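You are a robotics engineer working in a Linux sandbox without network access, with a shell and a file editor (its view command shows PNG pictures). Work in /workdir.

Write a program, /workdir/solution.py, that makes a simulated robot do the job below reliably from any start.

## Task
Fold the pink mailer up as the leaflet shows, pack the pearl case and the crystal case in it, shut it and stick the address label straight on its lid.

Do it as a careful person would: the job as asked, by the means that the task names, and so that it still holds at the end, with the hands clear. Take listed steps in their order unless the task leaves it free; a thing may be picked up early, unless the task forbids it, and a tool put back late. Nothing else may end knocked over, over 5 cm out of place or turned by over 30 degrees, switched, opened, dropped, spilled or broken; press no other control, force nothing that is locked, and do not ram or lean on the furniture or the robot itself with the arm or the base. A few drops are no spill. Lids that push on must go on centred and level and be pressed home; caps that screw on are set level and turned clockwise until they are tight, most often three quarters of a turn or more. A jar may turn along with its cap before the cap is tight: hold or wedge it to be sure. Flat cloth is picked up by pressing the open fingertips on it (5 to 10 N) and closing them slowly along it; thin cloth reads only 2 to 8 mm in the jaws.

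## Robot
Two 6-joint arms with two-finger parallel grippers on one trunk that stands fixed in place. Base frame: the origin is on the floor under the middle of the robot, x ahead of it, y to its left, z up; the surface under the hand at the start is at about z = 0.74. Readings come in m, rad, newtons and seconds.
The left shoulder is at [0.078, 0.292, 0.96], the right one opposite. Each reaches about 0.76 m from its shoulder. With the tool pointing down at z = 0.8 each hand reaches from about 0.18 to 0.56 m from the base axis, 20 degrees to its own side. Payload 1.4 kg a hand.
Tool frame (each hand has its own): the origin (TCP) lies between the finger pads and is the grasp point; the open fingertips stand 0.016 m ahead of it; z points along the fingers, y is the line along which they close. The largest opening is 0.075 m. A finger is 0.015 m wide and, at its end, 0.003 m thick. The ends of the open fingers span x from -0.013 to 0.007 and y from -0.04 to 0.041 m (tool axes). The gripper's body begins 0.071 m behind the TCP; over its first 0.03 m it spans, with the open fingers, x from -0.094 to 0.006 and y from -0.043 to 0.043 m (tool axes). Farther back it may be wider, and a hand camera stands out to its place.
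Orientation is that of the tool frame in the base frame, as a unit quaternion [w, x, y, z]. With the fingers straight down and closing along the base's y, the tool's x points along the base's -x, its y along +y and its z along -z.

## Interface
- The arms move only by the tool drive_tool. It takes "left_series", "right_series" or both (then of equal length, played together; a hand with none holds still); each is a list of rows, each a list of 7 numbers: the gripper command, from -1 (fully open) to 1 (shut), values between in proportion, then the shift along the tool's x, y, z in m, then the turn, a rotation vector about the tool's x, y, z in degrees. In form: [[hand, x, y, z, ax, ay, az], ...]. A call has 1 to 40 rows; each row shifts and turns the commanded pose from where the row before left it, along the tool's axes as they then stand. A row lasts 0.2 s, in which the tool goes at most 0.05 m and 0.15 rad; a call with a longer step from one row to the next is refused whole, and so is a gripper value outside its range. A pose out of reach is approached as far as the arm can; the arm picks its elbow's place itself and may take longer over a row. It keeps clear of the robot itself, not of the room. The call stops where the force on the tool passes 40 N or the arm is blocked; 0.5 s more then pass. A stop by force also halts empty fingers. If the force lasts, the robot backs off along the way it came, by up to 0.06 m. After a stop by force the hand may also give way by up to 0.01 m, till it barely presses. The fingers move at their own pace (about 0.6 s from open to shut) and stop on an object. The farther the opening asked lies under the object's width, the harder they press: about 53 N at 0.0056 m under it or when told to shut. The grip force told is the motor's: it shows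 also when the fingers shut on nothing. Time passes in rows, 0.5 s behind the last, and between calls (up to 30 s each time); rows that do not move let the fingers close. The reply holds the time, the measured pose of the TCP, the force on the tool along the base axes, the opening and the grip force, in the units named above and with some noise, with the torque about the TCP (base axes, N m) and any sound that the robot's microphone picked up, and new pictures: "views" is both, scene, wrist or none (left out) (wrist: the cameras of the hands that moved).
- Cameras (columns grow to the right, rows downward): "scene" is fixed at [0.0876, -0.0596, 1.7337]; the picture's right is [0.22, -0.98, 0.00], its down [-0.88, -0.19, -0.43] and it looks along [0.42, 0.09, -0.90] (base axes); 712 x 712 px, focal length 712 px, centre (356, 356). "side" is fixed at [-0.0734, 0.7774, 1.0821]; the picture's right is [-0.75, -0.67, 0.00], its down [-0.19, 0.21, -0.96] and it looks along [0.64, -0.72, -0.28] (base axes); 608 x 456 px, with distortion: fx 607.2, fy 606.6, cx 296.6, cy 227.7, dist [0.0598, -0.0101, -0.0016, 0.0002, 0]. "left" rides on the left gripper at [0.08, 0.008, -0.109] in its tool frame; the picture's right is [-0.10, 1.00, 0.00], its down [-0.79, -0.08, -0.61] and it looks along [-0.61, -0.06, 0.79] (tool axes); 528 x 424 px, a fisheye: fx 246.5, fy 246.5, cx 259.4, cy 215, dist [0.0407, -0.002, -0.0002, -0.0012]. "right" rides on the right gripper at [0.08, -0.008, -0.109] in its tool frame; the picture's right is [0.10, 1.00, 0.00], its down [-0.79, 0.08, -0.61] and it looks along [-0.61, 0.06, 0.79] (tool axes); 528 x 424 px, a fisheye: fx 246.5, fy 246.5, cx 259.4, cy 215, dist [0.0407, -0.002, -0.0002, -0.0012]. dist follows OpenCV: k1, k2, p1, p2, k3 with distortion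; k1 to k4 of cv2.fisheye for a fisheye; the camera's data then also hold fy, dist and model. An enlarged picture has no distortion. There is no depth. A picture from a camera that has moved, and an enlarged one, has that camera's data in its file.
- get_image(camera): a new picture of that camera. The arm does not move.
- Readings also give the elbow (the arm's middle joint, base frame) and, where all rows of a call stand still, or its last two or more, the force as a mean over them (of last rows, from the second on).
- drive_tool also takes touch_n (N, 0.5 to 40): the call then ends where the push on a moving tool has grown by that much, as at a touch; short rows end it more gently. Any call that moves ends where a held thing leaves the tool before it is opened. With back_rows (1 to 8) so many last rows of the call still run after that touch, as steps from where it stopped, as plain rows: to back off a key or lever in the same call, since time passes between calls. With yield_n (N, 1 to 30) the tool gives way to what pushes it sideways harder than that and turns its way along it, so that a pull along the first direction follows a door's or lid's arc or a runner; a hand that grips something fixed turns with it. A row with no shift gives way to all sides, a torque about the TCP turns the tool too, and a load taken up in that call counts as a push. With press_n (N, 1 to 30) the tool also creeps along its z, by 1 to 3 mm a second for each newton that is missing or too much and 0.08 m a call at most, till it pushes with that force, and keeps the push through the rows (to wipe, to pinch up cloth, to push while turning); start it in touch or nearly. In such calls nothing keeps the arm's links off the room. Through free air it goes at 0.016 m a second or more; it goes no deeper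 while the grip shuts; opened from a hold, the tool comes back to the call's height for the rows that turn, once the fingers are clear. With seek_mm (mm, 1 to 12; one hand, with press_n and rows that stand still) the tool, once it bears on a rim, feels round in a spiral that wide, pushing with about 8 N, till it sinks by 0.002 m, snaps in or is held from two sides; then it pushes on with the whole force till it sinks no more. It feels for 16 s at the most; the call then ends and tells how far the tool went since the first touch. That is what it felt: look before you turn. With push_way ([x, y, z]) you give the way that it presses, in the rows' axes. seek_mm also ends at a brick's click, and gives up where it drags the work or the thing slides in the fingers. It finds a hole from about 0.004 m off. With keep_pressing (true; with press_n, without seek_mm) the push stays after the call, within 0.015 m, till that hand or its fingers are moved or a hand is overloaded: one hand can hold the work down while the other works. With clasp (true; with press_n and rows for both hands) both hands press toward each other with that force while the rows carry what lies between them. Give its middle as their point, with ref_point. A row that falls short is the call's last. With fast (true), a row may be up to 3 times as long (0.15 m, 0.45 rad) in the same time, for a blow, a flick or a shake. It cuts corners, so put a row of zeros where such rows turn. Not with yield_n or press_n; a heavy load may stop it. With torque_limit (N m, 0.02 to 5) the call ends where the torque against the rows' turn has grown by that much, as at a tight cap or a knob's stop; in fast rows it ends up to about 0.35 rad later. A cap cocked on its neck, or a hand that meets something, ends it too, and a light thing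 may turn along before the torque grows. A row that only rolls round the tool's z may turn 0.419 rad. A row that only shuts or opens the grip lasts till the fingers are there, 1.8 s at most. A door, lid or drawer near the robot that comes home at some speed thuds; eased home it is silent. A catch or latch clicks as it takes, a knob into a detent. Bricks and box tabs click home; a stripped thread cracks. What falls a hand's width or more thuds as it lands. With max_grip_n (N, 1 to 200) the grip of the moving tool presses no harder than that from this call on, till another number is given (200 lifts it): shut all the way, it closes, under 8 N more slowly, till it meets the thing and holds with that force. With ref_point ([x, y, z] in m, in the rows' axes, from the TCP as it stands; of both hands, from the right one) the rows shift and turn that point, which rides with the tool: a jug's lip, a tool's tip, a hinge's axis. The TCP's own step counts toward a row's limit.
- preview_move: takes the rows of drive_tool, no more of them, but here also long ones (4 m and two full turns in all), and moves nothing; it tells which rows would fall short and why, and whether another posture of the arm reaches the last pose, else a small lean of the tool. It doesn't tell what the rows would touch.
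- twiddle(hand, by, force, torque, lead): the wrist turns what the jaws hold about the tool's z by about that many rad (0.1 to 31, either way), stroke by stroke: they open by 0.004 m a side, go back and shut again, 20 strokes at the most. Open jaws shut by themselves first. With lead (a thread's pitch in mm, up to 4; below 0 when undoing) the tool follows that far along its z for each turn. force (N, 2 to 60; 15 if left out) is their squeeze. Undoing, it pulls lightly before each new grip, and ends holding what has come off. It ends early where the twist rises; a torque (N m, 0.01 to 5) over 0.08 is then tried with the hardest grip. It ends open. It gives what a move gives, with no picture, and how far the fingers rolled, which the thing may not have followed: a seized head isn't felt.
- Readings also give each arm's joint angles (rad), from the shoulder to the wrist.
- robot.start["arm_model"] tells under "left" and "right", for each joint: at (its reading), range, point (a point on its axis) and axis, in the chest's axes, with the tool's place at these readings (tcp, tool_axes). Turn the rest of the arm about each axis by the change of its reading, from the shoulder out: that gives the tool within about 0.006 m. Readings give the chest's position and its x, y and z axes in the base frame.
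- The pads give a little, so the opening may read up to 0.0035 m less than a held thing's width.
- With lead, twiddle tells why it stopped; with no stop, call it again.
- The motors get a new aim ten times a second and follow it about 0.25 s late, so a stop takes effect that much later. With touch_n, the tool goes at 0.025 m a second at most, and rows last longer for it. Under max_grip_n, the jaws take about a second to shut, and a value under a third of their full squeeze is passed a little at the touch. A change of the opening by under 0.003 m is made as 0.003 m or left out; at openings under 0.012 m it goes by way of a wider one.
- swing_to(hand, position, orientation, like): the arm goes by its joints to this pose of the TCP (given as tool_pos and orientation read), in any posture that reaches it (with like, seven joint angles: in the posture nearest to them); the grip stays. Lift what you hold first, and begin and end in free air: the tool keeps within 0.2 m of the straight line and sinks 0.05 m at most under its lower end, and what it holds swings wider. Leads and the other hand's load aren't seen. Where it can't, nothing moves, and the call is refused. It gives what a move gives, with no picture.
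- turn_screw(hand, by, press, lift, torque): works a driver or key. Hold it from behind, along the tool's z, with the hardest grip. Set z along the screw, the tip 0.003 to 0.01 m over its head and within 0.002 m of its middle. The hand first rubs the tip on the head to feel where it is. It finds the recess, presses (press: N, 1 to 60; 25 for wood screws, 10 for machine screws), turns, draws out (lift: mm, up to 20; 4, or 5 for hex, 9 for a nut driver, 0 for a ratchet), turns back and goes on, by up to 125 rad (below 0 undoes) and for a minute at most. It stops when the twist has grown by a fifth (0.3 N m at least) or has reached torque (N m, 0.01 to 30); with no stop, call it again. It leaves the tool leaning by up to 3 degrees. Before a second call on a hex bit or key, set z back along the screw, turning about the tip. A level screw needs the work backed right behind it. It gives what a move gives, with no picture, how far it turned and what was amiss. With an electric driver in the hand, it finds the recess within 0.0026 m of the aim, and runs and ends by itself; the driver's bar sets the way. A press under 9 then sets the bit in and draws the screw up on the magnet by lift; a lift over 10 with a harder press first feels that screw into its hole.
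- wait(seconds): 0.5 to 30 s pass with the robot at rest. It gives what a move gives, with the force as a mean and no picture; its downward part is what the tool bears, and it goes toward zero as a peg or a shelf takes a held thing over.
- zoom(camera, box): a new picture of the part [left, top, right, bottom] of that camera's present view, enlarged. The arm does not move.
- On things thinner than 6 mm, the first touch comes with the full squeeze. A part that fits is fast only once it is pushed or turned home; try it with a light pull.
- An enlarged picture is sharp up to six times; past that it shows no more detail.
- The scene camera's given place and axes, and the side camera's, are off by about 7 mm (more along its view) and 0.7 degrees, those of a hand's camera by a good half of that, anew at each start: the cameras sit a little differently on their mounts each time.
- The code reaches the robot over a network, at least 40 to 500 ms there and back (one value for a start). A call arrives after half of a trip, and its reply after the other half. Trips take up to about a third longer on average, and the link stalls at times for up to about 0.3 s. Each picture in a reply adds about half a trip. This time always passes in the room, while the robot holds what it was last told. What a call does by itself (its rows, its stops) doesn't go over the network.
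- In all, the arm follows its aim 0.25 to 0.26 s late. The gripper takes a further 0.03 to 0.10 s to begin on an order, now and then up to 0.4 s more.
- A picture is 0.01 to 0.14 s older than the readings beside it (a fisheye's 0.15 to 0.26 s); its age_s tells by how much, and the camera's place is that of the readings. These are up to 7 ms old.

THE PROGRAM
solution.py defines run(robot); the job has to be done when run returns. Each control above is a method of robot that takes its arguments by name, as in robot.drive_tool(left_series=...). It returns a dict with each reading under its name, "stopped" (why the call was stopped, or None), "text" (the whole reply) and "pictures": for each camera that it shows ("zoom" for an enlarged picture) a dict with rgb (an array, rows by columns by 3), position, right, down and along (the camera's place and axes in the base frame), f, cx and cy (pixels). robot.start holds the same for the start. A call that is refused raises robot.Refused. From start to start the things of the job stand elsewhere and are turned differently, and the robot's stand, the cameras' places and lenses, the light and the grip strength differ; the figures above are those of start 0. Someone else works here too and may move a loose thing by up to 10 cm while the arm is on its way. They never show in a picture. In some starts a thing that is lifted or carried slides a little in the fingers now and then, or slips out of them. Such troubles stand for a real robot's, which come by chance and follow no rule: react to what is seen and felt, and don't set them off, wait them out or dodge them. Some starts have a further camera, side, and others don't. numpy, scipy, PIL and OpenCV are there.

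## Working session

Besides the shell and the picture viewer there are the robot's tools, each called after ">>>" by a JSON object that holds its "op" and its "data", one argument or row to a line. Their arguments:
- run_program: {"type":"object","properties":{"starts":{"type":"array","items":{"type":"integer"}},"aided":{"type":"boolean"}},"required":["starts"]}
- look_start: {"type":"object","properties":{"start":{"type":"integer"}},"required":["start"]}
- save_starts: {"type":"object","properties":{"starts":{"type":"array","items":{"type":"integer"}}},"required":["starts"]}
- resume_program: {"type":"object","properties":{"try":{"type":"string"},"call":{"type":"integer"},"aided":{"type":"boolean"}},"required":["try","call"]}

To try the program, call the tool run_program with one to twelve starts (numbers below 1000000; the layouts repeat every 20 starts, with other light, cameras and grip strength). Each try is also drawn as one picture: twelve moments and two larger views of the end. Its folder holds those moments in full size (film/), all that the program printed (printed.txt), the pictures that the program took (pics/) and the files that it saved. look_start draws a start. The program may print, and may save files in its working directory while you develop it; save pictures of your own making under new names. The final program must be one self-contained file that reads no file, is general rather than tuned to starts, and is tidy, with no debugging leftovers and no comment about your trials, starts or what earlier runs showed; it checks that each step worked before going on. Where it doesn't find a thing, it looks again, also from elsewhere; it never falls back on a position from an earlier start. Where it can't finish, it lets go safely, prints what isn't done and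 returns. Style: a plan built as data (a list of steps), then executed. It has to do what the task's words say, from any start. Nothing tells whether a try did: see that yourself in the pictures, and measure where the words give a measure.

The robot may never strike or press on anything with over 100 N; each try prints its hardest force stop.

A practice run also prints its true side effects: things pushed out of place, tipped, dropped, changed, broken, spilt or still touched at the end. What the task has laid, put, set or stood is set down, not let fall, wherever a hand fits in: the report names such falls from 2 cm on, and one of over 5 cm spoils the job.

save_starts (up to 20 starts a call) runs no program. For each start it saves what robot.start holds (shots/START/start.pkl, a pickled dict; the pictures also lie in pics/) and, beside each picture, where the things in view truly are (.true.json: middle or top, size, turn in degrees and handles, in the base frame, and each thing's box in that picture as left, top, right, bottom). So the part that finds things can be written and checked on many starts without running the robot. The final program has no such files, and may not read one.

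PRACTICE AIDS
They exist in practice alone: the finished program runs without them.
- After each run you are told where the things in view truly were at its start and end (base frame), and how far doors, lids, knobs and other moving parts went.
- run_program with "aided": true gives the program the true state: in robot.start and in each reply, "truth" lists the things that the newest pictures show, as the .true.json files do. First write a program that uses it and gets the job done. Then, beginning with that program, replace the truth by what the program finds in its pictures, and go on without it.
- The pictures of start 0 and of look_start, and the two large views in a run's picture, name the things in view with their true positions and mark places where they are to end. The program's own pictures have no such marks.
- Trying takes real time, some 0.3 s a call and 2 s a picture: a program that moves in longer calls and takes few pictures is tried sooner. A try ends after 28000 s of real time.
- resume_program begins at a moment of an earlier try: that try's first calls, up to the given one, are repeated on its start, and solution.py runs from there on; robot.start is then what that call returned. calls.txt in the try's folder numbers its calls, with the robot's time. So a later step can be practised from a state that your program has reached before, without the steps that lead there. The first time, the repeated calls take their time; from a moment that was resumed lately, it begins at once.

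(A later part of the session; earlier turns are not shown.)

```bash
cd /workdir/dev; cat a_core.py b_rig.py
```

```text
"""Fold the pink mailer, pack the two cases in it, shut it and label it."""
import re
from collections import namedtuple
from functools import cached_property
from itertools import chain, permutations, product

import cv2
import numpy as np
from scipy.ndimage import distance_transform_edt, map_coordinates
from scipy.optimize import least_squares
from scipy.spatial import ConvexHull, cKDTree
from scipy.spatial.transform import Rotation

HANDS = ('left', 'right')
OTHER = {'left': 'right', 'right': 'left'}
SIGN = {'left': 1, 'right': -1}             # each hand's side along the base's y
SIDE = {'left': -1, 'right': 1}             # and along the mailer's x
TABLE = 0.74
X, Y, UP = np.eye(3)
DOWN = np.diag([-1.0, 1.0, -1.0])
TIP = np.array([0.001, 0.0, 0.016])         # middle of the fingers' ends, tool frame
OPENING = 0.075
GIVE = (0.017, 0.04, 0.085, 0.137)          # sag of shoulder, elbow and wrist joints, rad per m of the hand's overhang
SERVO = 1 / np.array([300, 300, 300, 16, 16, 10])                   # how far a joint's reading gives, rad per N m
FLEX = np.array([0.0017, 0.0017, 0.004, 0.0085, 0.0137, 0.0137])    # and how far it gives unread


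class Trouble(Exception):
    """A step that could not be done."""


# ---------------------------------------------------------------- small geometry

def rot(vector):
    return cv2.Rodrigues(np.asarray(vector, float))[0]


def rotvec(matrix):
    return Rotation.from_matrix(matrix).as_rotvec()


def turn(axis, degrees):
    return rot(np.radians(degrees) * np.asarray(axis, float))


def unit(vector):
    vector = np.asarray(vector, float)
    return vector / (np.linalg.norm(vector, axis=-1, keepdims=True) + 1e-12)


def heading(degrees):
    return np.array([np.cos(np.radians(degrees)), np.sin(np.radians(degrees)), 0.0])


def wrap(degrees, period=360.0):
    return (degrees + period / 2) % period - period / 2


def stance(body, tilt=0.0, lean=0.0):
    """Fingers down with the gripper's body toward `body`, then its back end tilted toward `lean`."""
    return turn(heading(lean + 90), tilt) @ turn(UP, body) @ DOWN


def placed(pose):
    """Origin and axes of things that lie on the table at (x, y, turn in degrees)."""
    pose = np.asarray(pose, float)
    c, s = np.cos(np.radians(pose[..., 2])), np.sin(np.radians(pose[..., 2]))
    axes = np.stack([c, -s, 0 * c, s, c, 0 * c, 0 * c, 0 * c, 0 * c + 1], -1).reshape(c.shape + (3, 3))
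    return pose * [1, 1, 0] + TABLE * UP, axes


def in_room(pose, points):
    """Points of a thing's own frame in the base frame, for one pose of it or for many."""
    origin, axes = placed(pose)
    return origin[..., None, :] + np.asarray(points, float) @ np.swapaxes(axes, -1, -2)


def orthonormal(matrix):
    u, _, v = np.linalg.svd(matrix)
    return u @ v


# ---------------------------------------------------------------- arms

class Arm:
    """Closed-form kinematics of one arm, with the joint offsets found by calibration.

    A posture is (azimuth, upper arm's slope, forearm's slope, wrist's slope, side tilt, roll).
    """

    def __init__(self, model, chest):
        used = [0, 1, 3, 4, 5, 6]
        points = np.array(model['point'])[used] + chest
        axes = unit(np.array(model['axis'])[used])
        tool = orthonormal(np.array(model['tool_axes']).T)
        tcp = np.array(model['tcp']) + chest
        self.foot = np.r_[points[0, :2], points[1, 2]]
        wrist = points[5] + axes[5] * ((points[4] - points[5]) @ axes[5])
        self.lengths = np.linalg.norm(np.diff([self.foot, *points[1:4], wrist], axis=0), axis=1)
        self.hand = tool.T @ (tcp + tool @ TIP - wrist)
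        self.home = self.posture(tcp + tool @ TIP, tool)
        across = heading(np.degrees(self.home[0]) + 90)
        pitch = -np.sign(axes[1:4] @ across)
        slopes = np.diag([np.sign(axes[0, 2]), 0, 0, 0, 0, np.sign(axes[5] @ tool[:, 2])])
        slopes[1:4, 1:4] = np.tril(np.ones((3, 3))) * pitch
        tilted = turn(axes[4], 1.0) @ tool
        slopes[4, 4] = np.sign(self.posture(wrist + tilted @ self.hand, tilted)[4] - self.home[4])
        self.to_joints = np.linalg.inv(slopes)
        self.at = np.array(model['at'])[used]
        self.range = np.array(model['range'])[used]
        self.offsets, self.lean = np.zeros(6), np.eye(3)
        self.shift = np.zeros(3)            # what is left of the error at the place where the hand now works
        self.stated = self.mount = None     # the hand camera's place and axes in the tool frame: as given, as found

    def chain(self, posture):
        """Shoulder, elbow, wrist joint, wrist centre, fingertip, and the tool's axes."""
        g = np.asarray(posture, float)
        c, s = np.cos(g)[..., None], np.sin(g)[..., None]
        out = np.concatenate([c[..., 0, :], s[..., 0, :], 0 * c[..., 0, :]], -1)
        across = np.cross(UP, out)
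        points = [self.foot + self.lengths[0] * out]
        for i in (1, 2, 3):
            along = c[..., i, :] * out + s[..., i, :] * UP
            points.append(points[-1] + self.lengths[i] * along)
        z = c[..., 4, :] * along + s[..., 4, :] * across
        x0 = s[..., 3, :] * out - c[..., 3, :] * UP
        x = c[..., 5, :] * x0 + s[..., 5, :] * np.cross(z, x0)
        axes = np.stack([x, np.cross(z, x), z], -1)
        return points + [points[-1] + axes @ self.hand], axes

    def pose(self, posture):
        points, axes = self.chain(posture)
        return points[-1], axes

    def posture(self, tip, axes):
        """The posture for a fingertip pose; NaN where the arm is too short."""
        wrist = tip - axes @ self.hand - self.foot
        out = unit(wrist * [1, 1, 0])
        z = axes[..., 2]
        slope = np.arctan2(z[..., 2], (z * out).sum(-1))
        tilt = np.arcsin(np.clip((z * np.cross(UP, out)).sum(-1), -1, 1))
        x0 = np.sin(slope)[..., None] * out - np.cos(slope)[..., None] * UP
        roll = np.arctan2((axes[..., 0] * np.cross(z, x0)).sum(-1), (axes[..., 0] * x0).sum(-1))
        r0, upper, fore, link = self.lengths
        r = (wrist * out).sum(-1) - r0 - link * np.cos(slope)
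        h = wrist[..., 2] - link * np.sin(slope)
        d = np.hypot(r, h)
        with np.errstate(invalid='ignore'):
            first = np.arctan2(h, r) + np.arccos((upper ** 2 + d ** 2 - fore ** 2) / (2 * upper * d))
            second = np.arctan2(h, r) - np.arccos((fore ** 2 + d ** 2 - upper ** 2) / (2 * fore * d))
        return np.stack([np.arctan2(out[..., 1], out[..., 0]), first, second, slope, tilt, roll], -1)

    def margin(self, posture):
        """How far (rad) the joints are from their ends; negative if out of reach."""
        joints = self.at + (posture - self.home) @ self.to_joints.T
        room = np.minimum(joints - self.range[:, 0], self.range[:, 1] - joints)
        return np.nan_to_num(room, nan=-1.0).min(-1)

    def error(self, posture):
        """How far the true posture is from the one read: the offsets, and the sag under the hand's weight."""
        points, axes = self.chain(posture)
        centre = points[-1] + axes @ [-0.01, 0, -0.11]
        out = unit((points[0] - self.foot) * [1, 1, 0])
        pitch = np.cumsum([-give * ((centre - points[i]) * out).sum(-1) for i, give in enumerate(GIVE[:3])], 0)
        side = GIVE[3] * np.cross(centre - points[3], -UP) * np.cross(unit(points[3] - points[2]), np.cross(UP, out))
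        return self.offsets + np.stack([0 * pitch[0], *pitch, side.sum(-1), 0 * pitch[0]], -1)

    def pose_at(self, posture):
        """The true fingertip pose when this posture is read."""
        tip, axes = self.pose(posture + self.error(posture))
        return self.foot + self.shift + (tip - self.foot) @ self.lean.T, self.lean @ axes

    def read_at(self, tip, axes):
        """The posture that is read at this true fingertip pose."""
        posture = self.posture(self.foot + (tip - self.shift - self.foot) @ self.lean, self.lean.T @ axes)
        return posture - self.error(posture - self.error(posture))

    def give(self, posture, push, softness):
        """How far the posture gives when the fingertip pushes with this force and torque."""
        (tip, axes), (tips, turned) = self.pose(posture), self.pose(posture + 1e-5 * np.eye(6))
        slopes = np.c_[tips - tip, rotvec(turned @ axes.T)] / 1e-5
        to_posture = np.linalg.inv(self.to_joints)
        return to_posture @ (softness * (to_posture.T @ slopes @ push))

    def arc(self, begin, end, step=0.09):
        """Fingertip poses on the way between two poses when all joints turn evenly."""
        begin, end = self.posture(*begin), self.posture(*end)
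        count = int(np.nan_to_num(np.abs(end - begin).max()) / step) + 1
        return self.pose(begin + np.linspace(0, 1, count + 1)[1:, None] * (end - begin))


# ---------------------------------------------------------------- cameras

CELL = 0.005
GRID = np.stack(np.broadcast_arrays(np.arange(-0.1, 0.95, CELL)[:, None], np.arange(-0.75, 0.75, CELL), TABLE), -1)


class View:
    """A picture with its camera's pose and lens."""

    def __init__(self, picture):
        self.rgb = picture['rgb']
        self.size = np.array(self.rgb.shape[1::-1])
        self.position = np.array(picture['position'], float)
        self.axes = orthonormal(np.array([picture['right'], picture['down'], picture['along']], float).T)
        self.focal = np.array([picture['f'], picture.get('fy', picture['f'])], float)
        self.centre = np.array([picture['cx'], picture['cy']], float)
        self.model = picture.get('model')
        self.dist = picture.get('dist')
        self.doubt = 0.002 if self.model == 'fisheye' else 0.0005     # how far the camera may be from its place, m

    @cached_property
    def colours(self):
        return Colours(self.rgb)

    def scale(self, points):
        """Pixels per m at these points."""
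        return self.focal[0] / np.linalg.norm(points.mean(0) - self.position)

    def lens(self, local):
        """Pixels of points that are given in the camera's frame."""
        if self.model == 'fisheye':
            radius = np.hypot(local[..., 0], local[..., 1])
            angle = np.arctan2(radius, local[..., 2])
            bent = angle * (1 + sum(k * angle ** (2 * i + 2) for i, k in enumerate(self.dist)))
            flat = local[..., :2] * (bent / np.maximum(radius, 1e-9))[..., None]
        else:
            flat = local[..., :2] / np.maximum(local[..., 2:], 1e-3)
            if self.model:
                k1, k2, p1, p2, k3 = self.dist
                a, b = flat[..., 0], flat[..., 1]
                r2 = np.minimum(a * a + b * b, 1.5)
                gain = 1 + k1 * r2 + k2 * r2 ** 2 + k3 * r2 ** 3
                flat = np.stack([a * gain + 2 * p1 * a * b + p2 * (r2 + 2 * a * a),
                                 b * gain + p1 * (r2 + 2 * b * b) + 2 * p2 * a * b], -1)
        return flat * self.focal + self.centre

    def project(self, points):
        return self.lens((np.asarray(points) - self.position) @ self.axes)

    def sample(self, image, pixels):
        flat = np.clip(pixels - 0.5, -9, 9999).astype(np.float32)
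        return cv2.remap(image, flat[..., 0], flat[..., 1], cv2.INTER_LINEAR, borderValue=0)

    def inside(self, pixels, border=4):
        return ((pixels > border) & (pixels < self.size - border)).all(-1)

    def from_above(self, image, height=0.0):
        """An image of this view laid on the map's grid, this high over the table."""
        return self.sample(image, self.project(GRID + height * UP))


# ---------------------------------------------------------------- moving the arms

Aim = namedtuple('Aim', 'tip axes gap push rows', defaults=(None, None, None, None, 1))
FREE = np.zeros(6)


def push(force, lever=(0, 0, 0)):
    """Force and torque at the fingertips' middle for a force that acts this far from it."""
    return np.r_[force, np.cross(lever, force)]


def completed(aim, before):
    """The aim with all that it leaves open taken from the aim before it."""
    return Aim(*(old if new is None else new for old, new in zip(before, aim)))


class Rig:
    """Moves the fingertips through true poses, keeps track of the commands and takes the pictures."""

    def __init__(self, robot):
        self.robot = robot
        self.reading, self.clicks = {}, 0
        self.note(robot.start)
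        chest = np.array([0.0, 0.0, robot.start['chest position'][2]])
        self.arms = {h: Arm(robot.start['arm_model'][h], chest) for h in HANDS}
        self.lenses = {name: View(picture) for name, picture in robot.start['pictures'].items()}
        self.fixed = {}     # a fixed camera's true place, and the turn that its given axes are off by
        self.aim, self.command, self.trim, self.adrift = {}, {}, {}, set()
        for h, arm in self.arms.items():
            view, (tip, axes) = self.lenses[h], self.read(h)
            arm.stated = arm.mount = (axes.T @ (view.position - tip), axes.T @ view.axes)
            self.restart(h, self.gap(h))

    def note(self, reply):
        self.reading.update({k: v for k, v in reply.items() if k != 'pictures'})
        self.clicks += sum(line.count('click') for line in reply.get('text', '').splitlines() if line.startswith('heard'))
        return reply

    def restart(self, hand, gap):
        """Take the hand's present pose as its aim, as the robot does after a stop."""
        self.command[hand], self.trim[hand] = self.read(hand), np.zeros(6)
        self.aim[hand] = Aim(*self.where(hand), gap, FREE)
        self.adrift.add(hand)

    def read(self, hand):
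        w, x, y, z = self.reading[hand + '_orientation']
        axes = Rotation.from_quat([x, y, z, w]).as_matrix()
        return np.array(self.reading[hand + '_tool_pos']) + axes @ TIP, axes

    def posture(self, hand):
        return self.arms[hand].posture(*self.read(hand))

    def where(self, hand):
        return self.arms[hand].pose_at(self.posture(hand))

    def gap(self, hand):
        return self.reading[hand + '_finger_gap']

    def force(self, hand):
        return np.array(self.reading[hand + '_ft_force'])

    def sweep(self, frames, step, swing):
        """One aim a row for each hand that the frames name."""
        now = {h: self.aim[h] for h in HANDS if any(h in frame for frame in frames)}
        tracks = {h: [] for h in now}
        for frame in frames:
            goals = {h: completed(frame.get(h, Aim()), now[h]) for h in now}
            legs = {h: (goal.tip - now[h].tip, rotvec(goal.axes @ now[h].axes.T), goal.push - now[h].push)
                    for h, goal in goals.items()}
            needs = [np.linalg.norm(part) / most - 1e-6 for leg in legs.values() for part, most in zip(leg, (step, swing, 6))]
            count = int(np.ceil(max(needs + [goal.rows for goal in goals.values()])))
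            for h, (shift, spin, rise) in legs.items():
                tracks[h] += [Aim(now[h].tip + shift * t, rot(spin * t) @ now[h].axes, goals[h].gap, now[h].push + rise * t)
                              for t in np.arange(1, count + 1) / count]
            now = goals
        return tracks

    def play(self, ways, step=0.03, swing=0.11, rest=0, carrying=False, **options):
        """Lead each hand through its list of aims, all in step. Returns why they stopped early, if they did."""
        frames = [{h: way[i] for h, way in ways.items() if i < len(way)} for i in range(max(map(len, ways.values())))]
        tracks = self.sweep(frames + [{}] * rest, step, swing)
        for h, track in tracks.items():
            postures = self.arms[h].read_at(np.array([t.tip for t in track]), np.array([t.axes for t in track]))
            if self.arms[h].margin(postures).min() < 0.004:
                raise Trouble(f'a pose lies out of the {h} arm\'s reach')
        while any(tracks.values()):
            before = dict(self.aim)
            series = {h + '_series': self.rows(h, track[:40]) for h, track in tracks.items()}
            reply = self.note(self.robot.drive_tool(**series, **options))
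            stop = reply['stopped'] or ('approached as far as' in reply['text'] and 'it fell short')
            if not stop:
                tracks = {h: track[40:] for h, track in tracks.items()}
                continue
            for h in HANDS if reply['stopped'] else [h for h in tracks if h + ' hand out of reach' in reply['text']]:
                self.restart(h, self.aim[h].gap)
            row = re.search(r'stopped in row (\d+)', reply['text'])
            if carrying or not row or 'held thing left' not in reply['text']:
                return stop
            ahead = {h: [before[h]] + tracks.get(h, [before[h]] * max(map(len, tracks.values()))) for h in HANDS}
            tracks = self.sweep([dict(zip(HANDS, pair)) for pair in zip(*ahead.values())][int(row[1]) - 1:], 0.04, 0.12)
        return None

    def settle(self, hand):
        """Make up for what the joints' friction leaves of the last move."""
        for _ in range(3):
            if np.linalg.norm(self.where(hand)[0] - self.aim[hand].tip) > 0.0006:
                lag = self.arms[hand].read_at(*self.aim[hand][:2]) - self.posture(hand)
                self.trim[hand] = np.clip(self.trim[hand] + lag, -0.04, 0.04)
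                self.play({hand: [Aim()]}, rest=2)

    def correct(self, hand, error):
        """Take it that the hand is this far from where it was thought to be."""
        self.arms[hand].shift = self.arms[hand].shift + error
        self.aim[hand] = self.aim[hand]._replace(tip=self.aim[hand].tip + error)

    def travel(self, ways, **options):
        """Swing hands through free air along their lists of aims."""
        self.trim.update({h: np.zeros(6) for h in ways})
        stop = self.play(ways, step=0.04, swing=0.12, **options)
        if stop:
            raise Trouble(f'a hand was held up on its way: {stop}')
        for h in self.adrift & set(ways):
            self.anchor(h)

    def direct(self, hand, goal):
        """The aims that lead to a goal with all joints turning evenly."""
        return [Aim(*pose, goal.gap, FREE) for pose in zip(*self.arms[hand].arc(self.aim[hand][:2], goal[:2]))]

    def anchor(self, hand):
        """Give the hand its present command anew as an absolute pose, since a stop leaves it unknown."""
        tip, axes = self.command[hand]
        x, y, z, w = Rotation.from_matrix(axes).as_quat().tolist()
        self.note(self.robot.swing_to(hand=hand, position=(tip - axes @ TIP).tolist(), orientation=[w, x, y, z],
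                                      like=list(self.reading[hand + '_joint angles'])))
        self.adrift.discard(hand)

    def rows(self, hand, track):
        arm, rows = self.arms[hand], []
        for aim in track:
            posture = arm.read_at(aim.tip, aim.axes)
            tip, axes = arm.pose(posture + self.trim[hand] + arm.give(posture, aim.push, SERVO + FLEX))
            old_tip, old_axes = self.command[hand]
            shift = old_axes.T @ (tip - axes @ TIP - old_tip + old_axes @ TIP)
            grip = np.clip(1 - 2 * aim.gap / OPENING, -1, 1)
            rows.append([float(v) for v in (grip, *shift, *np.degrees(rotvec(old_axes.T @ axes)))])
            self.command[hand], self.aim[hand] = (tip, axes), aim
        return rows

    def camera(self, name):
        """A camera's true place, its true axes and the axes that the robot gives for it."""
        if name in HANDS:
            arm, (tip, axes) = self.arms[name], self.where(name)
            return tip + axes @ arm.mount[0], axes @ arm.mount[1], self.read(name)[1] @ arm.stated[1]
        lens = self.lenses[name]
        position, error = self.fixed.get(name, (lens.position, np.eye(3)))
        return position, error @ lens.axes, lens.axes

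    def see(self, name, points=None, border=10):
        """A new view of a camera, put where the camera truly is; with points, enlarged round them. None if they are out of it."""
        if points is None:
            picture = self.note(self.robot.get_image(camera=name))['pictures'][name]
        else:
            lens, (position, axes, _) = self.lenses[name], self.camera(name)
            pixels = lens.lens((np.reshape(points, (-1, 3)) - position) @ axes)
            low, high = np.maximum(pixels.min(0) - border, 0), np.minimum(pixels.max(0) + border, lens.size)
            if (high - low).min() < border:
                return None
            picture = self.note(self.robot.zoom(camera=name, box=[int(v) for v in (*low, *high)]))['pictures']['zoom']
        view, (position, axes, given) = View(picture), self.camera(name)
        view.position, view.axes = position, axes @ given.T @ view.axes
        return view
```

```bash
cd /workdir/dev; cat e_card.py g_room.py m_moves.py
```

```text
# ---------------------------------------------------------------- the mailer as hinged panels

def cut_panels():
    """Each panel's parent, a point on its crease, the way it runs from there when flat, and its outline (mm)."""
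    def band(half, near, far):
        return [(-half, near), (half, near), (half, far), (-half, far)]

    def both(half):
        return [tuple(p) for p in mirrored(half) * 1000]

    panels = {'base': (None, (0, 0), (0, 0), band(92, -52.4, 52.4)),
              'front': ('base', (0, -52.4), (0, -1), both(NOTCH + [(89.4, -106.3), (89.4, -52.4)])),
              'back': ('base', (0, 52.4), (0, 1), band(89.4, 52.4, 106.4)),
              'lid': ('back', (0, 106.4), (0, 1), band(82.4, 106.4, 207.3)),
              'tuck': ('lid', (0, 207.3), (0, 1), both(TUCK))}
    parts = [('front ear', 'front', 89.4, [(x, -y) for x, y in EAR]), ('back ear', 'back', 89.4, EAR),
             ('wing', 'lid', 82.4, WING), ('outer', 'base', 92, [(92, -53), (146.6, -53), (146.6, 53), (92, 53)]),
             ('top', 'outer', 146.6, [(146.6, -49.7), (152.4, -49.7), (152.4, 49.7), (146.6, 49.7)]),
             ('inner', 'top', 152.4, [(152.4, -49.7), (204.7, -46.6), (204.7, 46.6), (152.4, 49.7)])]
    for side, way in (('left', -1), ('right', 1)):
        for name, parent, crease, outline in parts:
            panels[f'{side} {name}'] = (parent if parent in panels else f'{side} {parent}', (way * crease, 0), (way, 0),
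                                        [(way * x, y) for x, y in outline])
    return panels


PANELS = cut_panels()
PIVOT = 0.8     # height of the creases' axes over the table, mm


def fold(angles):
    """Turn and shift (mm) that take each panel from the flat blank to its place at these crease angles."""
    moves = {'base': (np.eye(3), np.zeros(3))}
    for name, (parent, crease, way, _) in list(PANELS.items())[1:]:
        spin, point = turn(np.cross([*way, 0], UP), angles.get(name, 0.0)), np.array([*crease, PIVOT])
        axes, shift = moves[parent]
        moves[name] = (axes @ spin, axes @ (point - spin @ point) + shift)
    return moves


def on_panel(name, point, angles):
    """Where a point of the flat blank (mm) lies when it is folded."""
    axes, shift = fold(angles)[name]
    return axes @ point + shift


def cover_panels(step=9.0):
    """Points all over each panel of the flat blank (mm)."""
    covers = {}
    for name, (_, _, _, outline) in PANELS.items():
        outline = np.array(outline, np.float32)
        lines = [np.linspace(a, b, int((b - a) / step) + 2) for a, b in zip(outline.min(0), outline.max(0))]
        points = [p for p in np.stack(np.meshgrid(*lines), -1).reshape(-1, 2) if cv2.pointPolygonTest(outline, p.tolist(), True) > -0.1]
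        covers[name] = np.array([(*p, PIVOT) for p in points + list(outline)])
    return covers


COVERS = cover_panels()


def card_points(angles, outline=False):
    """Points on the folded card, or only its panels' corners, in the mailer's frame (m)."""
    parts = {name: COVERS[name][-len(PANELS[name][3]):] if outline else COVERS[name] for name in PANELS}
    return np.vstack([parts[name] @ axes.T + shift for name, (axes, shift) in fold(angles).items()]) / 1000


# ---------------------------------------------------------------- the room that the hands have

Block = namedtuple('Block', 'pose size foot', defaults=(0.0,))
BEAM = [Block((0.085, 0, 0), (0.17, 0.86, 0.085), 0.06), Block((0.0, 0, 0), (0.18, 0.3, 0.6))] + [
    Block((0.078, y, 0), (0.09, 0.1, 0.15), 0.14) for y in (-0.292, 0.292)]
HULL = np.array(  # balls that fill the hand: x, y, z from the fingertips' middle, radius (mm), and which finger they ride on
    [(85, 0, -134, 20, 0), (40, 0, -138, 9, 0), (-43, 0, -125, 30, 0), (-43, 0, -190, 34, 0)]
    + [(x, side * 35, z, 15, 0) for side in (-1, 1) for x, z in ((-3, -98), (-44, -98), (-84, -93))]
    + [(x, side * y, z, r, side) for side in (-1, 1) for x, y, z, r in (
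        (1, 1, -4, 5), (1, 3, -24, 7), (-20, 3, -24, 6), (-2, 7, -48, 11), (-44, 7, -52, 10), (-4, 14, -76, 15), (-82, 14, -78, 16))], float)
BALLS = HULL[:, 3] / 1000
FINGERTIPS = HULL[:, 2] > -10
LEAN_BACK = 0.4     # how far things that stand on the table give way per m of height; the leaflet leans back by more


def hull(tips, axes, gaps):
    """The middles of the hand's balls."""
    local = HULL[:, :3] / 1000 + np.asarray(gaps)[..., None, None] / 2 * HULL[:, 4:] * Y
    return tips[..., None, :] + local @ np.swapaxes(axes, -1, -2)


def apart(arms, poses):
    """How far the two hands and wrists are from each other at these poses: {hand: (tips, axes, gaps)}."""
    balls = []
    for hand, (tips, axes, gaps) in poses.items():
        (_, _, joint, wrist, _), _ = arms[hand].chain(arms[hand].posture(tips, axes))
        motor = unit(np.cross(wrist - joint, np.cross(UP, wrist - arms[hand].foot)))
        balls.append(np.concatenate([hull(tips, axes, gaps), np.stack([joint, wrist, wrist + 0.07 * motor], -2)], -2))
    radii = np.r_[BALLS, 0.038, 0.036, 0.036]
    gaps = np.linalg.norm(balls[0][..., None, :] - balls[1][..., None, :, :], axis=-1) - radii[:, None] - radii
    return np.nan_to_num(gaps, nan=1.0).min((-1, -2))


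def from_blocks(blocks, points):
    """How far points are from the nearest of these upright blocks; negative inside."""
    least = np.full(points.shape[:-1], 1.0)
    for pose, size, foot in blocks:
        origin, axes = placed(pose)
        out = np.abs((points - origin) @ axes - (foot + size[2] / 2) * UP) - np.array(size) / 2
        least = np.minimum(least, np.linalg.norm(np.maximum(out, 0), axis=-1) + np.minimum(out.max(-1), 0))
    return least


def depth_in(mask):
    """How far each cell of the map lies inside the mask; negative outside."""
    return (distance_transform_edt(mask) - distance_transform_edt(~mask)) * CELL


def on_map(chart, points):
    return map_coordinates(chart, np.moveaxis(points[..., :2] - GRID[0, 0, :2], -1, 0) / CELL, order=1, mode='nearest')


def disc(radius):
    return cv2.getStructuringElement(cv2.MORPH_ELLIPSE, (2 * int(radius / CELL) + 1,) * 2)


class Room:
    """A map of the bare table top, and the things on it that must not be touched."""

    def __init__(self, views, mailer, feeder):
        self.feeder = feeder
        bare = np.any([view.from_above(view.colours.wood) > 0.5 for view in views], 0).astype(np.uint8)
        bare = cv2.morphologyEx(bare, cv2.MORPH_OPEN, disc(0.005))
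        corners = (in_room(mailer, np.c_[OUTLINE, 0 * OUTLINE[:, 0]]) - GRID[0, 0])[:, 1::-1] / CELL
        blank = cv2.fillPoly(np.zeros_like(bare), [corners.round().astype(np.int32)], 1)
        _, parts = cv2.connectedComponents(bare | cv2.dilate(blank, disc(0.005)) | (from_blocks([feeder], GRID) < 0.02))
        top = cv2.morphologyEx((parts == parts[blank > 0][0]).astype(np.uint8), cv2.MORPH_CLOSE, disc(0.045)) > 0
        self.top = depth_in(top)
        self.open = depth_in(top | (GRID[..., 0] < 0.3))

    def clearance(self, points):
        """How far points are from the feeder, from the robot's body and from whatever else stands on the table."""
        return np.minimum(from_blocks(BEAM + [self.feeder], points), on_map(self.open, points) + LEAN_BACK * (points[..., 2] - TABLE))


# ---------------------------------------------------------------- moves, as data in a thing's own frame

Move = namedtuple('Move', 'verb hand aims options')
NONE = np.zeros(3)


def aim(point, axes, gap=0.0, finger=NONE, force=NONE, rows=1):
    """An aim given in mm. With `finger`, the point is for the fingertip on that side; `force` is what it pushes with."""
    offset = axes[:, 1] * np.sign(axes[:, 1] @ finger) * gap / 2000
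    return Aim(np.asarray(point) / 1000 - offset, axes, gap / 1000, push(force, offset), rows)


def pointing(body, tilt=0.0, lean=0.0):
    """A stance in the mailer's frame; its directions are counted from the mailer's y, toward its left."""
    return stance(body + 90, tilt, lean + 90)


def approach(hand, goal, by='mailer'):
    """Through free air, round whatever is in the way; from there the hand's camera checks where this thing is."""
    return Move('approach', hand, [goal], {'by': by})


def go(hand, *aims, **options):
    """Straight from aim to aim."""
    return Move('go', hand, aims, options)


def leave(hand, *aims, **options):
    """Like go; then the hand is free and returns to its lookout."""
    return Move('leave', hand, aims, options)


def spare(hand, *aims):
    """Aims that are not gone to, but for which there has to be room."""
    return Move('spare', hand, aims, {})


def held(hand, name, width):
    """The fingers should now have a thing of this width (mm) between them."""
    return Move('held', hand, (), {'name': name, 'width': width / 1000})


def hold(seconds=7):
    """A crease takes its set while it is held."""
    return Move('hold', None, (), {'seconds': seconds})


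def look(**bent):
    """Find the mailer anew; the keywords tell which creases should have changed, and to what."""
    return Move('look', None, (), {'bent': {name.replace('_', ' '): angle for name, angle in bent.items()}})


def crease(name, along):
    """A point of a flat flap's crease, the way the flap runs from there, and its length."""
    _, start, way, outline = PANELS[name]
    out = np.array([*way, 0.0])
    point = np.array([*start, 1.6]) + np.abs(np.cross(out, UP)) * along
    return point, out, ((np.array(outline) - start) @ way).max()


def if_small(deviation, most):
    """A felt deviation, or none if it is too large to be one, as when the moves are only rehearsed."""
    return deviation * (abs(deviation) < most)


def rest_angle(held):
    """Where a crease springs back to after it was held at this angle."""
    return 0.65 * (held - 12)


# ---------------------------------------------------------------- folding the tray

def flip(job, hand, name, along, body, most):
    """Lift a flat flap: one fingertip bears on the card inside the crease, the other on the flap's edge, and the hand rolls."""
    hinge, out, length = crease(name, along)
    inset, press, squeezed = 3, 12, 0.03

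    def axes(angle):
        return turn(np.cross(out, UP), angle) @ pointing(body)

    def heel(beyond, height, force=NONE, rows=1):
        return aim(hinge + out * (length + beyond) + (height - 1.6) * UP, axes(-4), length + inset, out, force, rows)

    def toe(angle, gap, force, height=0, rows=1):
        return aim(hinge - out * inset + height * UP, axes(angle), gap, -out, -force * UP, rows)

    def gap():
        return length + min(if_small(job.rig.gap(hand) * 1000 - length, 9), inset)

    last = toe(most + 2, length, 0)
    yield spare(hand, last._replace(tip=last.tip - 0.01 * out))
    yield approach(hand, heel(3, 60))
    yield go(hand, heel(3, 4), rest=2, settle=True)
    yield go(hand, heel(3, 0, -2 * UP), heel(-2, 0, -2 * UP - 1.5 * out, 7), rest=1)
    hinge = hinge + out * if_small((job.fingertip(hand) - heel(0, 0).tip) @ out * 1000, 12)
    yield go(hand, toe(-1.5, length + inset, press)._replace(push=push(-press * UP)), rest=1)
    yield go(hand, Aim(gap=squeezed), rest=4, max_grip_n=11)
    span = gap()
    yield go(hand, *[toe(a, span - inset * (1 - np.cos(np.radians(a))) - a / 30, press)._replace(gap=squeezed)
                     for a in np.linspace(2, most, most // 3)], rest=1)
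    span = gap()
    yield go(hand, toe(most / 2, span, 0.6 * press)._replace(gap=squeezed), swing=0.08)
    yield leave(hand, toe(most / 2, span + 12, 0, 3, 3), toe(most / 2, span + 12, 0, 60), max_grip_n=200)


def sweep(job, hand, name, along, body, lean, last, pin_at, pin_axes, force):
    """Get under a lifted flap and lay it over while the other hand pins the base."""
    hinge, out, length = crease(name, along)
    axes = turn(np.cross(out, UP), -lean) @ pointing(body)
    first, rest, helper = np.clip(job.angles[name], 6, 90), rest_angle(last), OTHER[hand]

    def way(angle):
        return out * np.cos(np.radians(angle)) + UP * np.sin(np.radians(angle))

    def at(angle, off=0, force=0, height=0, rows=1):
        edge, face = hinge - PIVOT * UP + length * way(angle), max(angle, 101 - lean)
        depth = min(12, edge[2] - 3) if angle < 90 else 12
        return aim(edge - depth * way(face) - (2.5 + off) * way(face + 90) + height * UP, axes, 0, NONE, force * way(face + 90), rows)

    def pin(height, force=0, rows=1):
        return aim((*pin_at, height), pin_axes, force=-force * UP, rows=rows)

    yield approach(hand, at(first, 9, 0, 50))
    yield approach(helper, pin(85))
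    yield go(helper, pin(6), pin(1.6, rows=2), pin(1.6, 14), rest=1)
    yield go(hand, at(first, 9), rest=1)
    yield go(hand, at(first, 0, force, rows=3), *[at(a, 0, force) for a in (*np.arange(first + 5, last, 5), last)], rest=2)
    yield hold()
    yield go(hand, *[at(a, 2) for a in np.linspace(last, rest - 5, 7)], at(rest - 5, 8), at(rest - 5, 10, 0, 55), rest=1)
    yield leave(helper, pin(1.6), pin(90))
    yield leave(hand)


def front_grip(job, hand, gap, height=0, force=0, rows=1):
    """An aim on the raised front wall, near this hand's end of it."""
    side, wall = SIDE[hand], np.clip(job.angles['front'], 80, 92)
    axes = turn(X, 90 - wall) @ pointing(side * 90, 32, -side * 90)
    return aim(on_panel('front', (side * 42, -76.6 - height, PIVOT), {'front': wall}), axes, gap, force=-force * UP, rows=rows)


def take_front(job, hand):
    yield approach(hand, front_grip(job, hand, 32, 55))
    yield go(hand, front_grip(job, hand, 32), rest=1)
    yield go(hand, front_grip(job, hand, 0), rest=2, max_grip_n=30)
    yield go(hand, front_grip(job, hand, 0, force=4))


def release_front(job, hand):
    yield leave(hand, Aim(push=FREE), Aim(gap=0.024, rows=3), front_grip(job, hand, 24, 70))


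def round_corner(hand, corner, inward, angle, off=0, force=0, rise=0, rows=1):
    """An aim that leads a flap round its upright crease at `corner` with one finger, the other one behind its wall."""
    side, c, s = SIDE[hand], np.cos(np.radians(angle)), np.sin(np.radians(angle))
    normal = -side * s * X + c * inward
    point = corner + side * (30 * c + 6) * X + (30 * s - 4 * np.clip(3 * c, 0, 1)) * inward + rise * UP - (1 + off) * normal
    gap = min(60, (point - corner) @ inward + 1.3 + np.interp(angle, [90, 135], [14, 0])) if angle > 60 else 45
    return aim(point, pointing(side * 90, 38, -side * 90), gap, inward, force * normal, rows)


def fold_front_ear(job, hand):
    def at(*how, **more):
        return round_corner(hand, np.array([SIDE[hand] * 89.4, -54, 23]), Y, *how, **more)

    yield from take_front(job, OTHER[hand])
    yield approach(hand, at(0, 10, rise=55))
    yield go(hand, at(0, 10), rest=1)
    yield go(hand, *[at(a, 0, np.interp(a, [0, 110, 135], [0.4, 1, 0])) for a in range(0, 136, 9)], rest=1)
    yield go(hand, at(150, rows=2), at(163, rows=2)._replace(gap=0.012), rest=2)
    yield hold()
    yield go(hand, *[at(a, 1, rows=2) for a in (150, 130, 110, 95)], at(92, 6), at(92, 6, rise=50), rest=1)
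    yield from release_front(job, OTHER[hand])
    yield leave(hand)


def ear_grip(wall, lean, gap, force=0, height=0, out=0, rows=1):
    """An aim on the right back ear, by which the right hand turns the back wall; `out` swings the ear outward."""
    point = on_panel('right back ear', (110.4, 73, PIVOT), {'back': wall, 'right back ear': 90 - out})
    return aim(point + height * UP, turn(UP, out) @ pointing(0, lean, 180), gap, force=-force * UP, rows=rows)


def turn_back(first, last):
    yield approach('right', ear_grip(first, -8, 26, height=50))
    yield go('right', ear_grip(first, -8, 26), rest=1, settle=True)
    yield go('right', ear_grip(first, -8, 0), rest=3, max_grip_n=200)
    yield go('right', *[ear_grip(a, a - first - 8, 0, 3) for a in np.linspace(first, last, 13)], rest=2)


def lift_back(job):
    """The first part of the back wall's way. The left hand keeps its hold, for the lid's weight might tip the blank."""
    first = job.angles['back']
    if 'left' not in job.busy:
        yield from take_front(job, 'left')
        yield look()
    yield from turn_back(first, 62)
    yield hold()
    yield go('right', *[ear_grip(a, a - first - 8, 0, 1) for a in np.linspace(62, 33, 5)], rest=1)
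    yield leave('right', ear_grip(33, 25 - first, 20, rows=3), ear_grip(33, 25 - first, 20, height=60))


def roll_side(job, hand):
    """Raise a side wall, roll its inner wall over the ears and press the tabs home."""
    side = SIDE[hand]

    def under(outer, top, inner, along, off):
        angles = np.radians(np.cumsum([outer, top, inner]))
        ways = np.c_[np.cos(angles), np.sin(angles)]
        return (92, PIVOT) + np.array([54.6, 5.8, along]) @ ways + off * ways[2, ::-1] * (1, -1)

    def rolling(point, tilt, gap):
        axes = turn(Y, side * tilt) @ pointing(0, np.interp(tilt, [45, 62], [32, 20]), 180)
        return aim((side * point[0], 0, point[1]), axes, gap, -side * X)

    def pressing(spin, lean, tilt, gap, x, y, z, force=0):
        return aim((side * x + slid, y, z), turn(Y, side * tilt) @ pointing(side * spin, lean, 180), gap, side * X + Y, -force * UP)

    def roll(*stations, rest=1, **options):
        return go(hand, *[rolling(*s) for s in stations], step=0.007, swing=0.07, rest=rest, **options)

    def press(*stations, rest=1):
        return go(hand, *[pressing(*s) for s in stations], step=0.005, swing=0.06, rest=rest)

    yield approach(hand, rolling((212, 70), 45, 0))
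    yield roll(((210, 7), 45, 0))
    yield roll(((196, 8), 45, 0), ((192, 22), 45, 0), ((185, 36), 45, 0), (under(22, 11, 31, 40, 2), 45, 20),
               (under(37, 17, 36, 38, 2), 45, 50), (under(55, 30, 40, 36, 1), 45, 50), ((76, 77), 45, 52))
    yield roll(((66, 62), 45, 44))
    yield roll(((64, 46), 36, 38), ((64, 38), 28, 34))
    yield roll(((70, 30), 14, 24))
    yield roll(((78, 28), 4, 15))
    yield roll(((85, 26), 0, 7), rest=3, max_grip_n=12)
    yield hold()
    slid, clicks = if_small(1000 * job.fingertip(hand)[0] - side * 89, 9), job.rig.clicks
    yield press((0, 32, 0, 14, 92.8, 0, 26), (0, 32, 0, 14, 92.8, 0, 42))
    yield press((20, 32, 3, 20, 95, 2, 46), (40, 30, 8, 30, 96, 8, 51))
    yield press((55, 28, 14, 40, 94.5, 13, 55), (68, 28, 18, 48, 93, 18, 57))
    yield press((75, 28, 18, 50, 92, 20, 58.5, 1), (78, 28, 18, 50, 88, 20, 59.5, 3))
    yield press((76, 26, 10, 52, 89, 20, 59, 6), rest=2)
    yield press((76, 19, 2, 60, 90, 22, 59, 7), (77, 19, -4, 60, 90, 22, 59, 7), rest=2)
    for spin in np.arange(79, 88, 1.5):     # the near finger swings the inner wall out till its tabs find their slots
        yield press((spin, 19, -7, 60, 90, 22, 59, 7), rest=2)
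        yield press((spin, 19, -7, 60, 90, 22, 58, 13), rest=2)
        yield press((spin, 19, -7, 60, 90, 22, 58, 18), rest=2)
        if job.rig.clicks >= clicks + 2:
            break
        yield press((spin, 19, -7, 60, 90, 22, 59, 7))
    yield press((79, 20, -4, 60, 88, 22, 58))
    yield leave(hand, pressing(76, 20, 0, 60, 86, 22, 90), step=0.005)


def lock_left(job):
    """Stand the back wall up and keep it there till the left side wall has caught its ear."""
    first = np.clip(job.angles['back'], 25, 85)
    lean = 91 - first - 8
    if 'left' not in job.busy:
        yield from take_front(job, 'left')
        yield look()
    yield from turn_back(first, 91)
    yield go('right', ear_grip(91, lean, 0, 6))
    yield from release_front(job, 'left')
    yield go('right', *[ear_grip(91, lean, 0, 6, out=a) for a in (9, 18, 27)], rest=1)
    yield look(back=91, right_back_ear=63)
    yield from roll_side(job, 'left')
    yield go('right', *[ear_grip(91, lean, 0, 3, out=a) for a in (18, 9, 0, -8)], rest=1)
    last = ear_grip(91, lean, 16, out=-8, rows=3)
    yield leave('right', last, Aim(last.tip - 0.07 * last.axes[:, 2] + 0.03 * UP))


def on_ridge(height, force=0, rows=1):
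    """An aim for the left hand on the locked left wall, where it pins the tray."""
    return aim((-89.3 - 0.7 * max(height - 62, 0), 0, height), turn(Y, -35) @ pointing(0), force=-force * UP, rows=rows)


def lock_right(job):
    def pin(height, force=0, rows=1):
        return aim((-91.5, 0, height), turn(Y, -28) @ pointing(-90, 8, 180), force=-force * UP, rows=rows)

    yield approach('left', pin(85))
    yield go('left', pin(61), pin(57.5, rows=2), pin(57.5, 7), rest=1)
    yield from roll_side(job, 'right')
    yield leave('left', pin(57.5), pin(140))


# ---------------------------------------------------------------- folding the lid and shutting it

def fold_wing(job, hand, tight=23):
    side, helper = SIDE[hand], OTHER[hand]
    axes = pointing(-side * 90, 38, side * 90)

    def lid(gap, back, rows=1):
        return aim(np.array([-side * 45, 53.4, 128]) - back * axes[:, 2], axes, gap, rows=rows)

    def at(*how, **more):
        return round_corner(hand, np.array([side * 82.4, 53.4, 122]), -Y, *how, **more)

    yield approach(helper, lid(36, 105))
    yield go(helper, lid(36, 0), rest=1, settle=True)
    yield go(helper, lid(0, 0), rest=2, max_grip_n=30)
    yield approach(hand, at(0, 10, rise=50))
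    yield go(hand, at(0, 10), rest=1)
    yield go(hand, *[at(a, 0, np.interp(a, [0, 110, 135], [0.3, 1.5, 0])) for a in range(0, 136, 9)], rest=1)
    yield go(hand, aim((side * 40, 54.2, 122), at(0).axes, tight, Y, rows=4), rest=2)
    yield hold()
    yield leave(hand, *[at(a, 1, rows=2) for a in (135, 120, 105, 92, 82)], at(78, 6), at(78, 6, rise=45))
    yield leave(helper, lid(30, 0, 3), lid(30, 105))


def pin_ridge():
    yield approach('left', on_ridge(100))
    yield go('left', on_ridge(62), rest=1, settle=True)
    yield go('left', on_ridge(57.5, rows=2), on_ridge(57.5, 18), rest=1)


def fold_tuck(job):
    """Pinch the tuck flap down to its crease and turn it while the lid leans back."""
    def at(lid, tuck, gap, along=9, aside=0, rows=1):
        point = on_panel('tuck', (25 + aside, 207.3 + along, PIVOT), {'back': 89.4, 'lid': lid, 'tuck': tuck})
        return aim(point, turn(X, lid + tuck) @ pointing(90, 20, -90), gap, rows=rows)

    lid, tuck = job.angles['lid'], job.angles['tuck']
    yield from pin_ridge()
    yield approach('right', at(lid, tuck, 36, 20, 95))
    yield go('right', at(lid, tuck, 36, 20), at(lid, tuck, 36), rest=1, settle=True)
    yield go('right', at(lid, tuck, 0), rest=2, max_grip_n=40)
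    yield go('right', *[at(*stage) for stage in np.linspace((lid, tuck, 0, 9), (-30, 106, 0, 5), 18)], rest=1)
    yield hold()
    yield leave('right', *[at(*stage) for stage in np.linspace((-30, 106, 0, 5), (-9, 58, 0, 5), 6)],
                at(-9, 58, 24, 5, rows=3), at(-9, 58, 24, 40, 20), at(-9, 58, 24, 45, 100))
    yield leave('left', on_ridge(57.5), on_ridge(120))


def shut(job):
    """Bring the lid down with the far fingertip while the near one curls the tuck flap in behind the front wall."""
    def on(panel, along, lid, tuck=0):
        return on_panel(panel, (25, PANELS[panel][1][1] + along, 0), {'back': 91, 'lid': lid, 'tuck': tuck})

    def spanning(lid, along, near, force=NONE, rows=1):
        far = on('lid', along, lid)
        span = far - near
        bearing = 110 * np.radians(0.5 * lid + 10) * (lid > 0) / along * turn(X, lid) @ -Y
        axes = turn(X, np.degrees(np.arctan2(span[2], span[1]))) @ pointing(90, 10, -90)
        return aim((far + near) / 2 + UP, axes, min(np.linalg.norm(span), 75), rows=rows)._replace(
            push=push(bearing, span / 2000) + push(force, -span / 2000))

    def both(lid, tuck, along, out):
        return spanning(lid, along, on('tuck', out, lid, tuck), 87 * np.radians(max(tuck - 62, 0)) / out * turn(X, lid + tuck) @ -Y)

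    def one(lid, along, lean=0, gap=75, rows=1):
        return spanning(lid, along, on('lid', along, lid) - gap * (turn(X, lean) @ Y), rows=rows)

    def slowly(*aims, step=0.004):
        return go('right', *aims, step=step, rest=2)

    begin, end = one(min(job.angles['lid'], 0) - 8, 85), one(90, 80)
    yield from pin_ridge()
    yield approach('right', begin._replace(tip=begin.tip + (0.11, 0, 0.035)))
    yield slowly(begin._replace(tip=begin.tip + 0.035 * UP), begin, step=0.03)
    yield slowly(*[one(a, np.interp(a, [-15, 45], [80, 72]), np.interp(a, [0, 45], [0, -18])) for a in range(-15, 46, 5)], step=0.01)
    yield slowly(one(45, 72, -18, 54, 3), both(45, 62, 70, 35), step=0.006)
    yield slowly(*[both(*stage) for stage in np.linspace((45, 62, 70, 35), (47, 120, 67, 33), 11)[1:]], step=0.006)
    yield slowly(both(60, 117, 67, 31))
    yield slowly(both(66, 115, 67, 30))
    yield slowly(both(75, 112, 67, 28))
    yield slowly(one(76, 68, 25, 36), one(76, 68, 8, 36))
    yield slowly(one(77, 70, 5, 50), one(78, 76, 3, 72))
    yield slowly(one(85, 80), end)
    for force in (3, 6):
        yield slowly(end._replace(push=push(-force * UP, 0.0375 * Y)))
    yield leave('right', end._replace(push=FREE), Aim(end.tip + 0.07 * UP), step=0.01)
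    yield leave('left', on_ridge(57.5), on_ridge(120))
```

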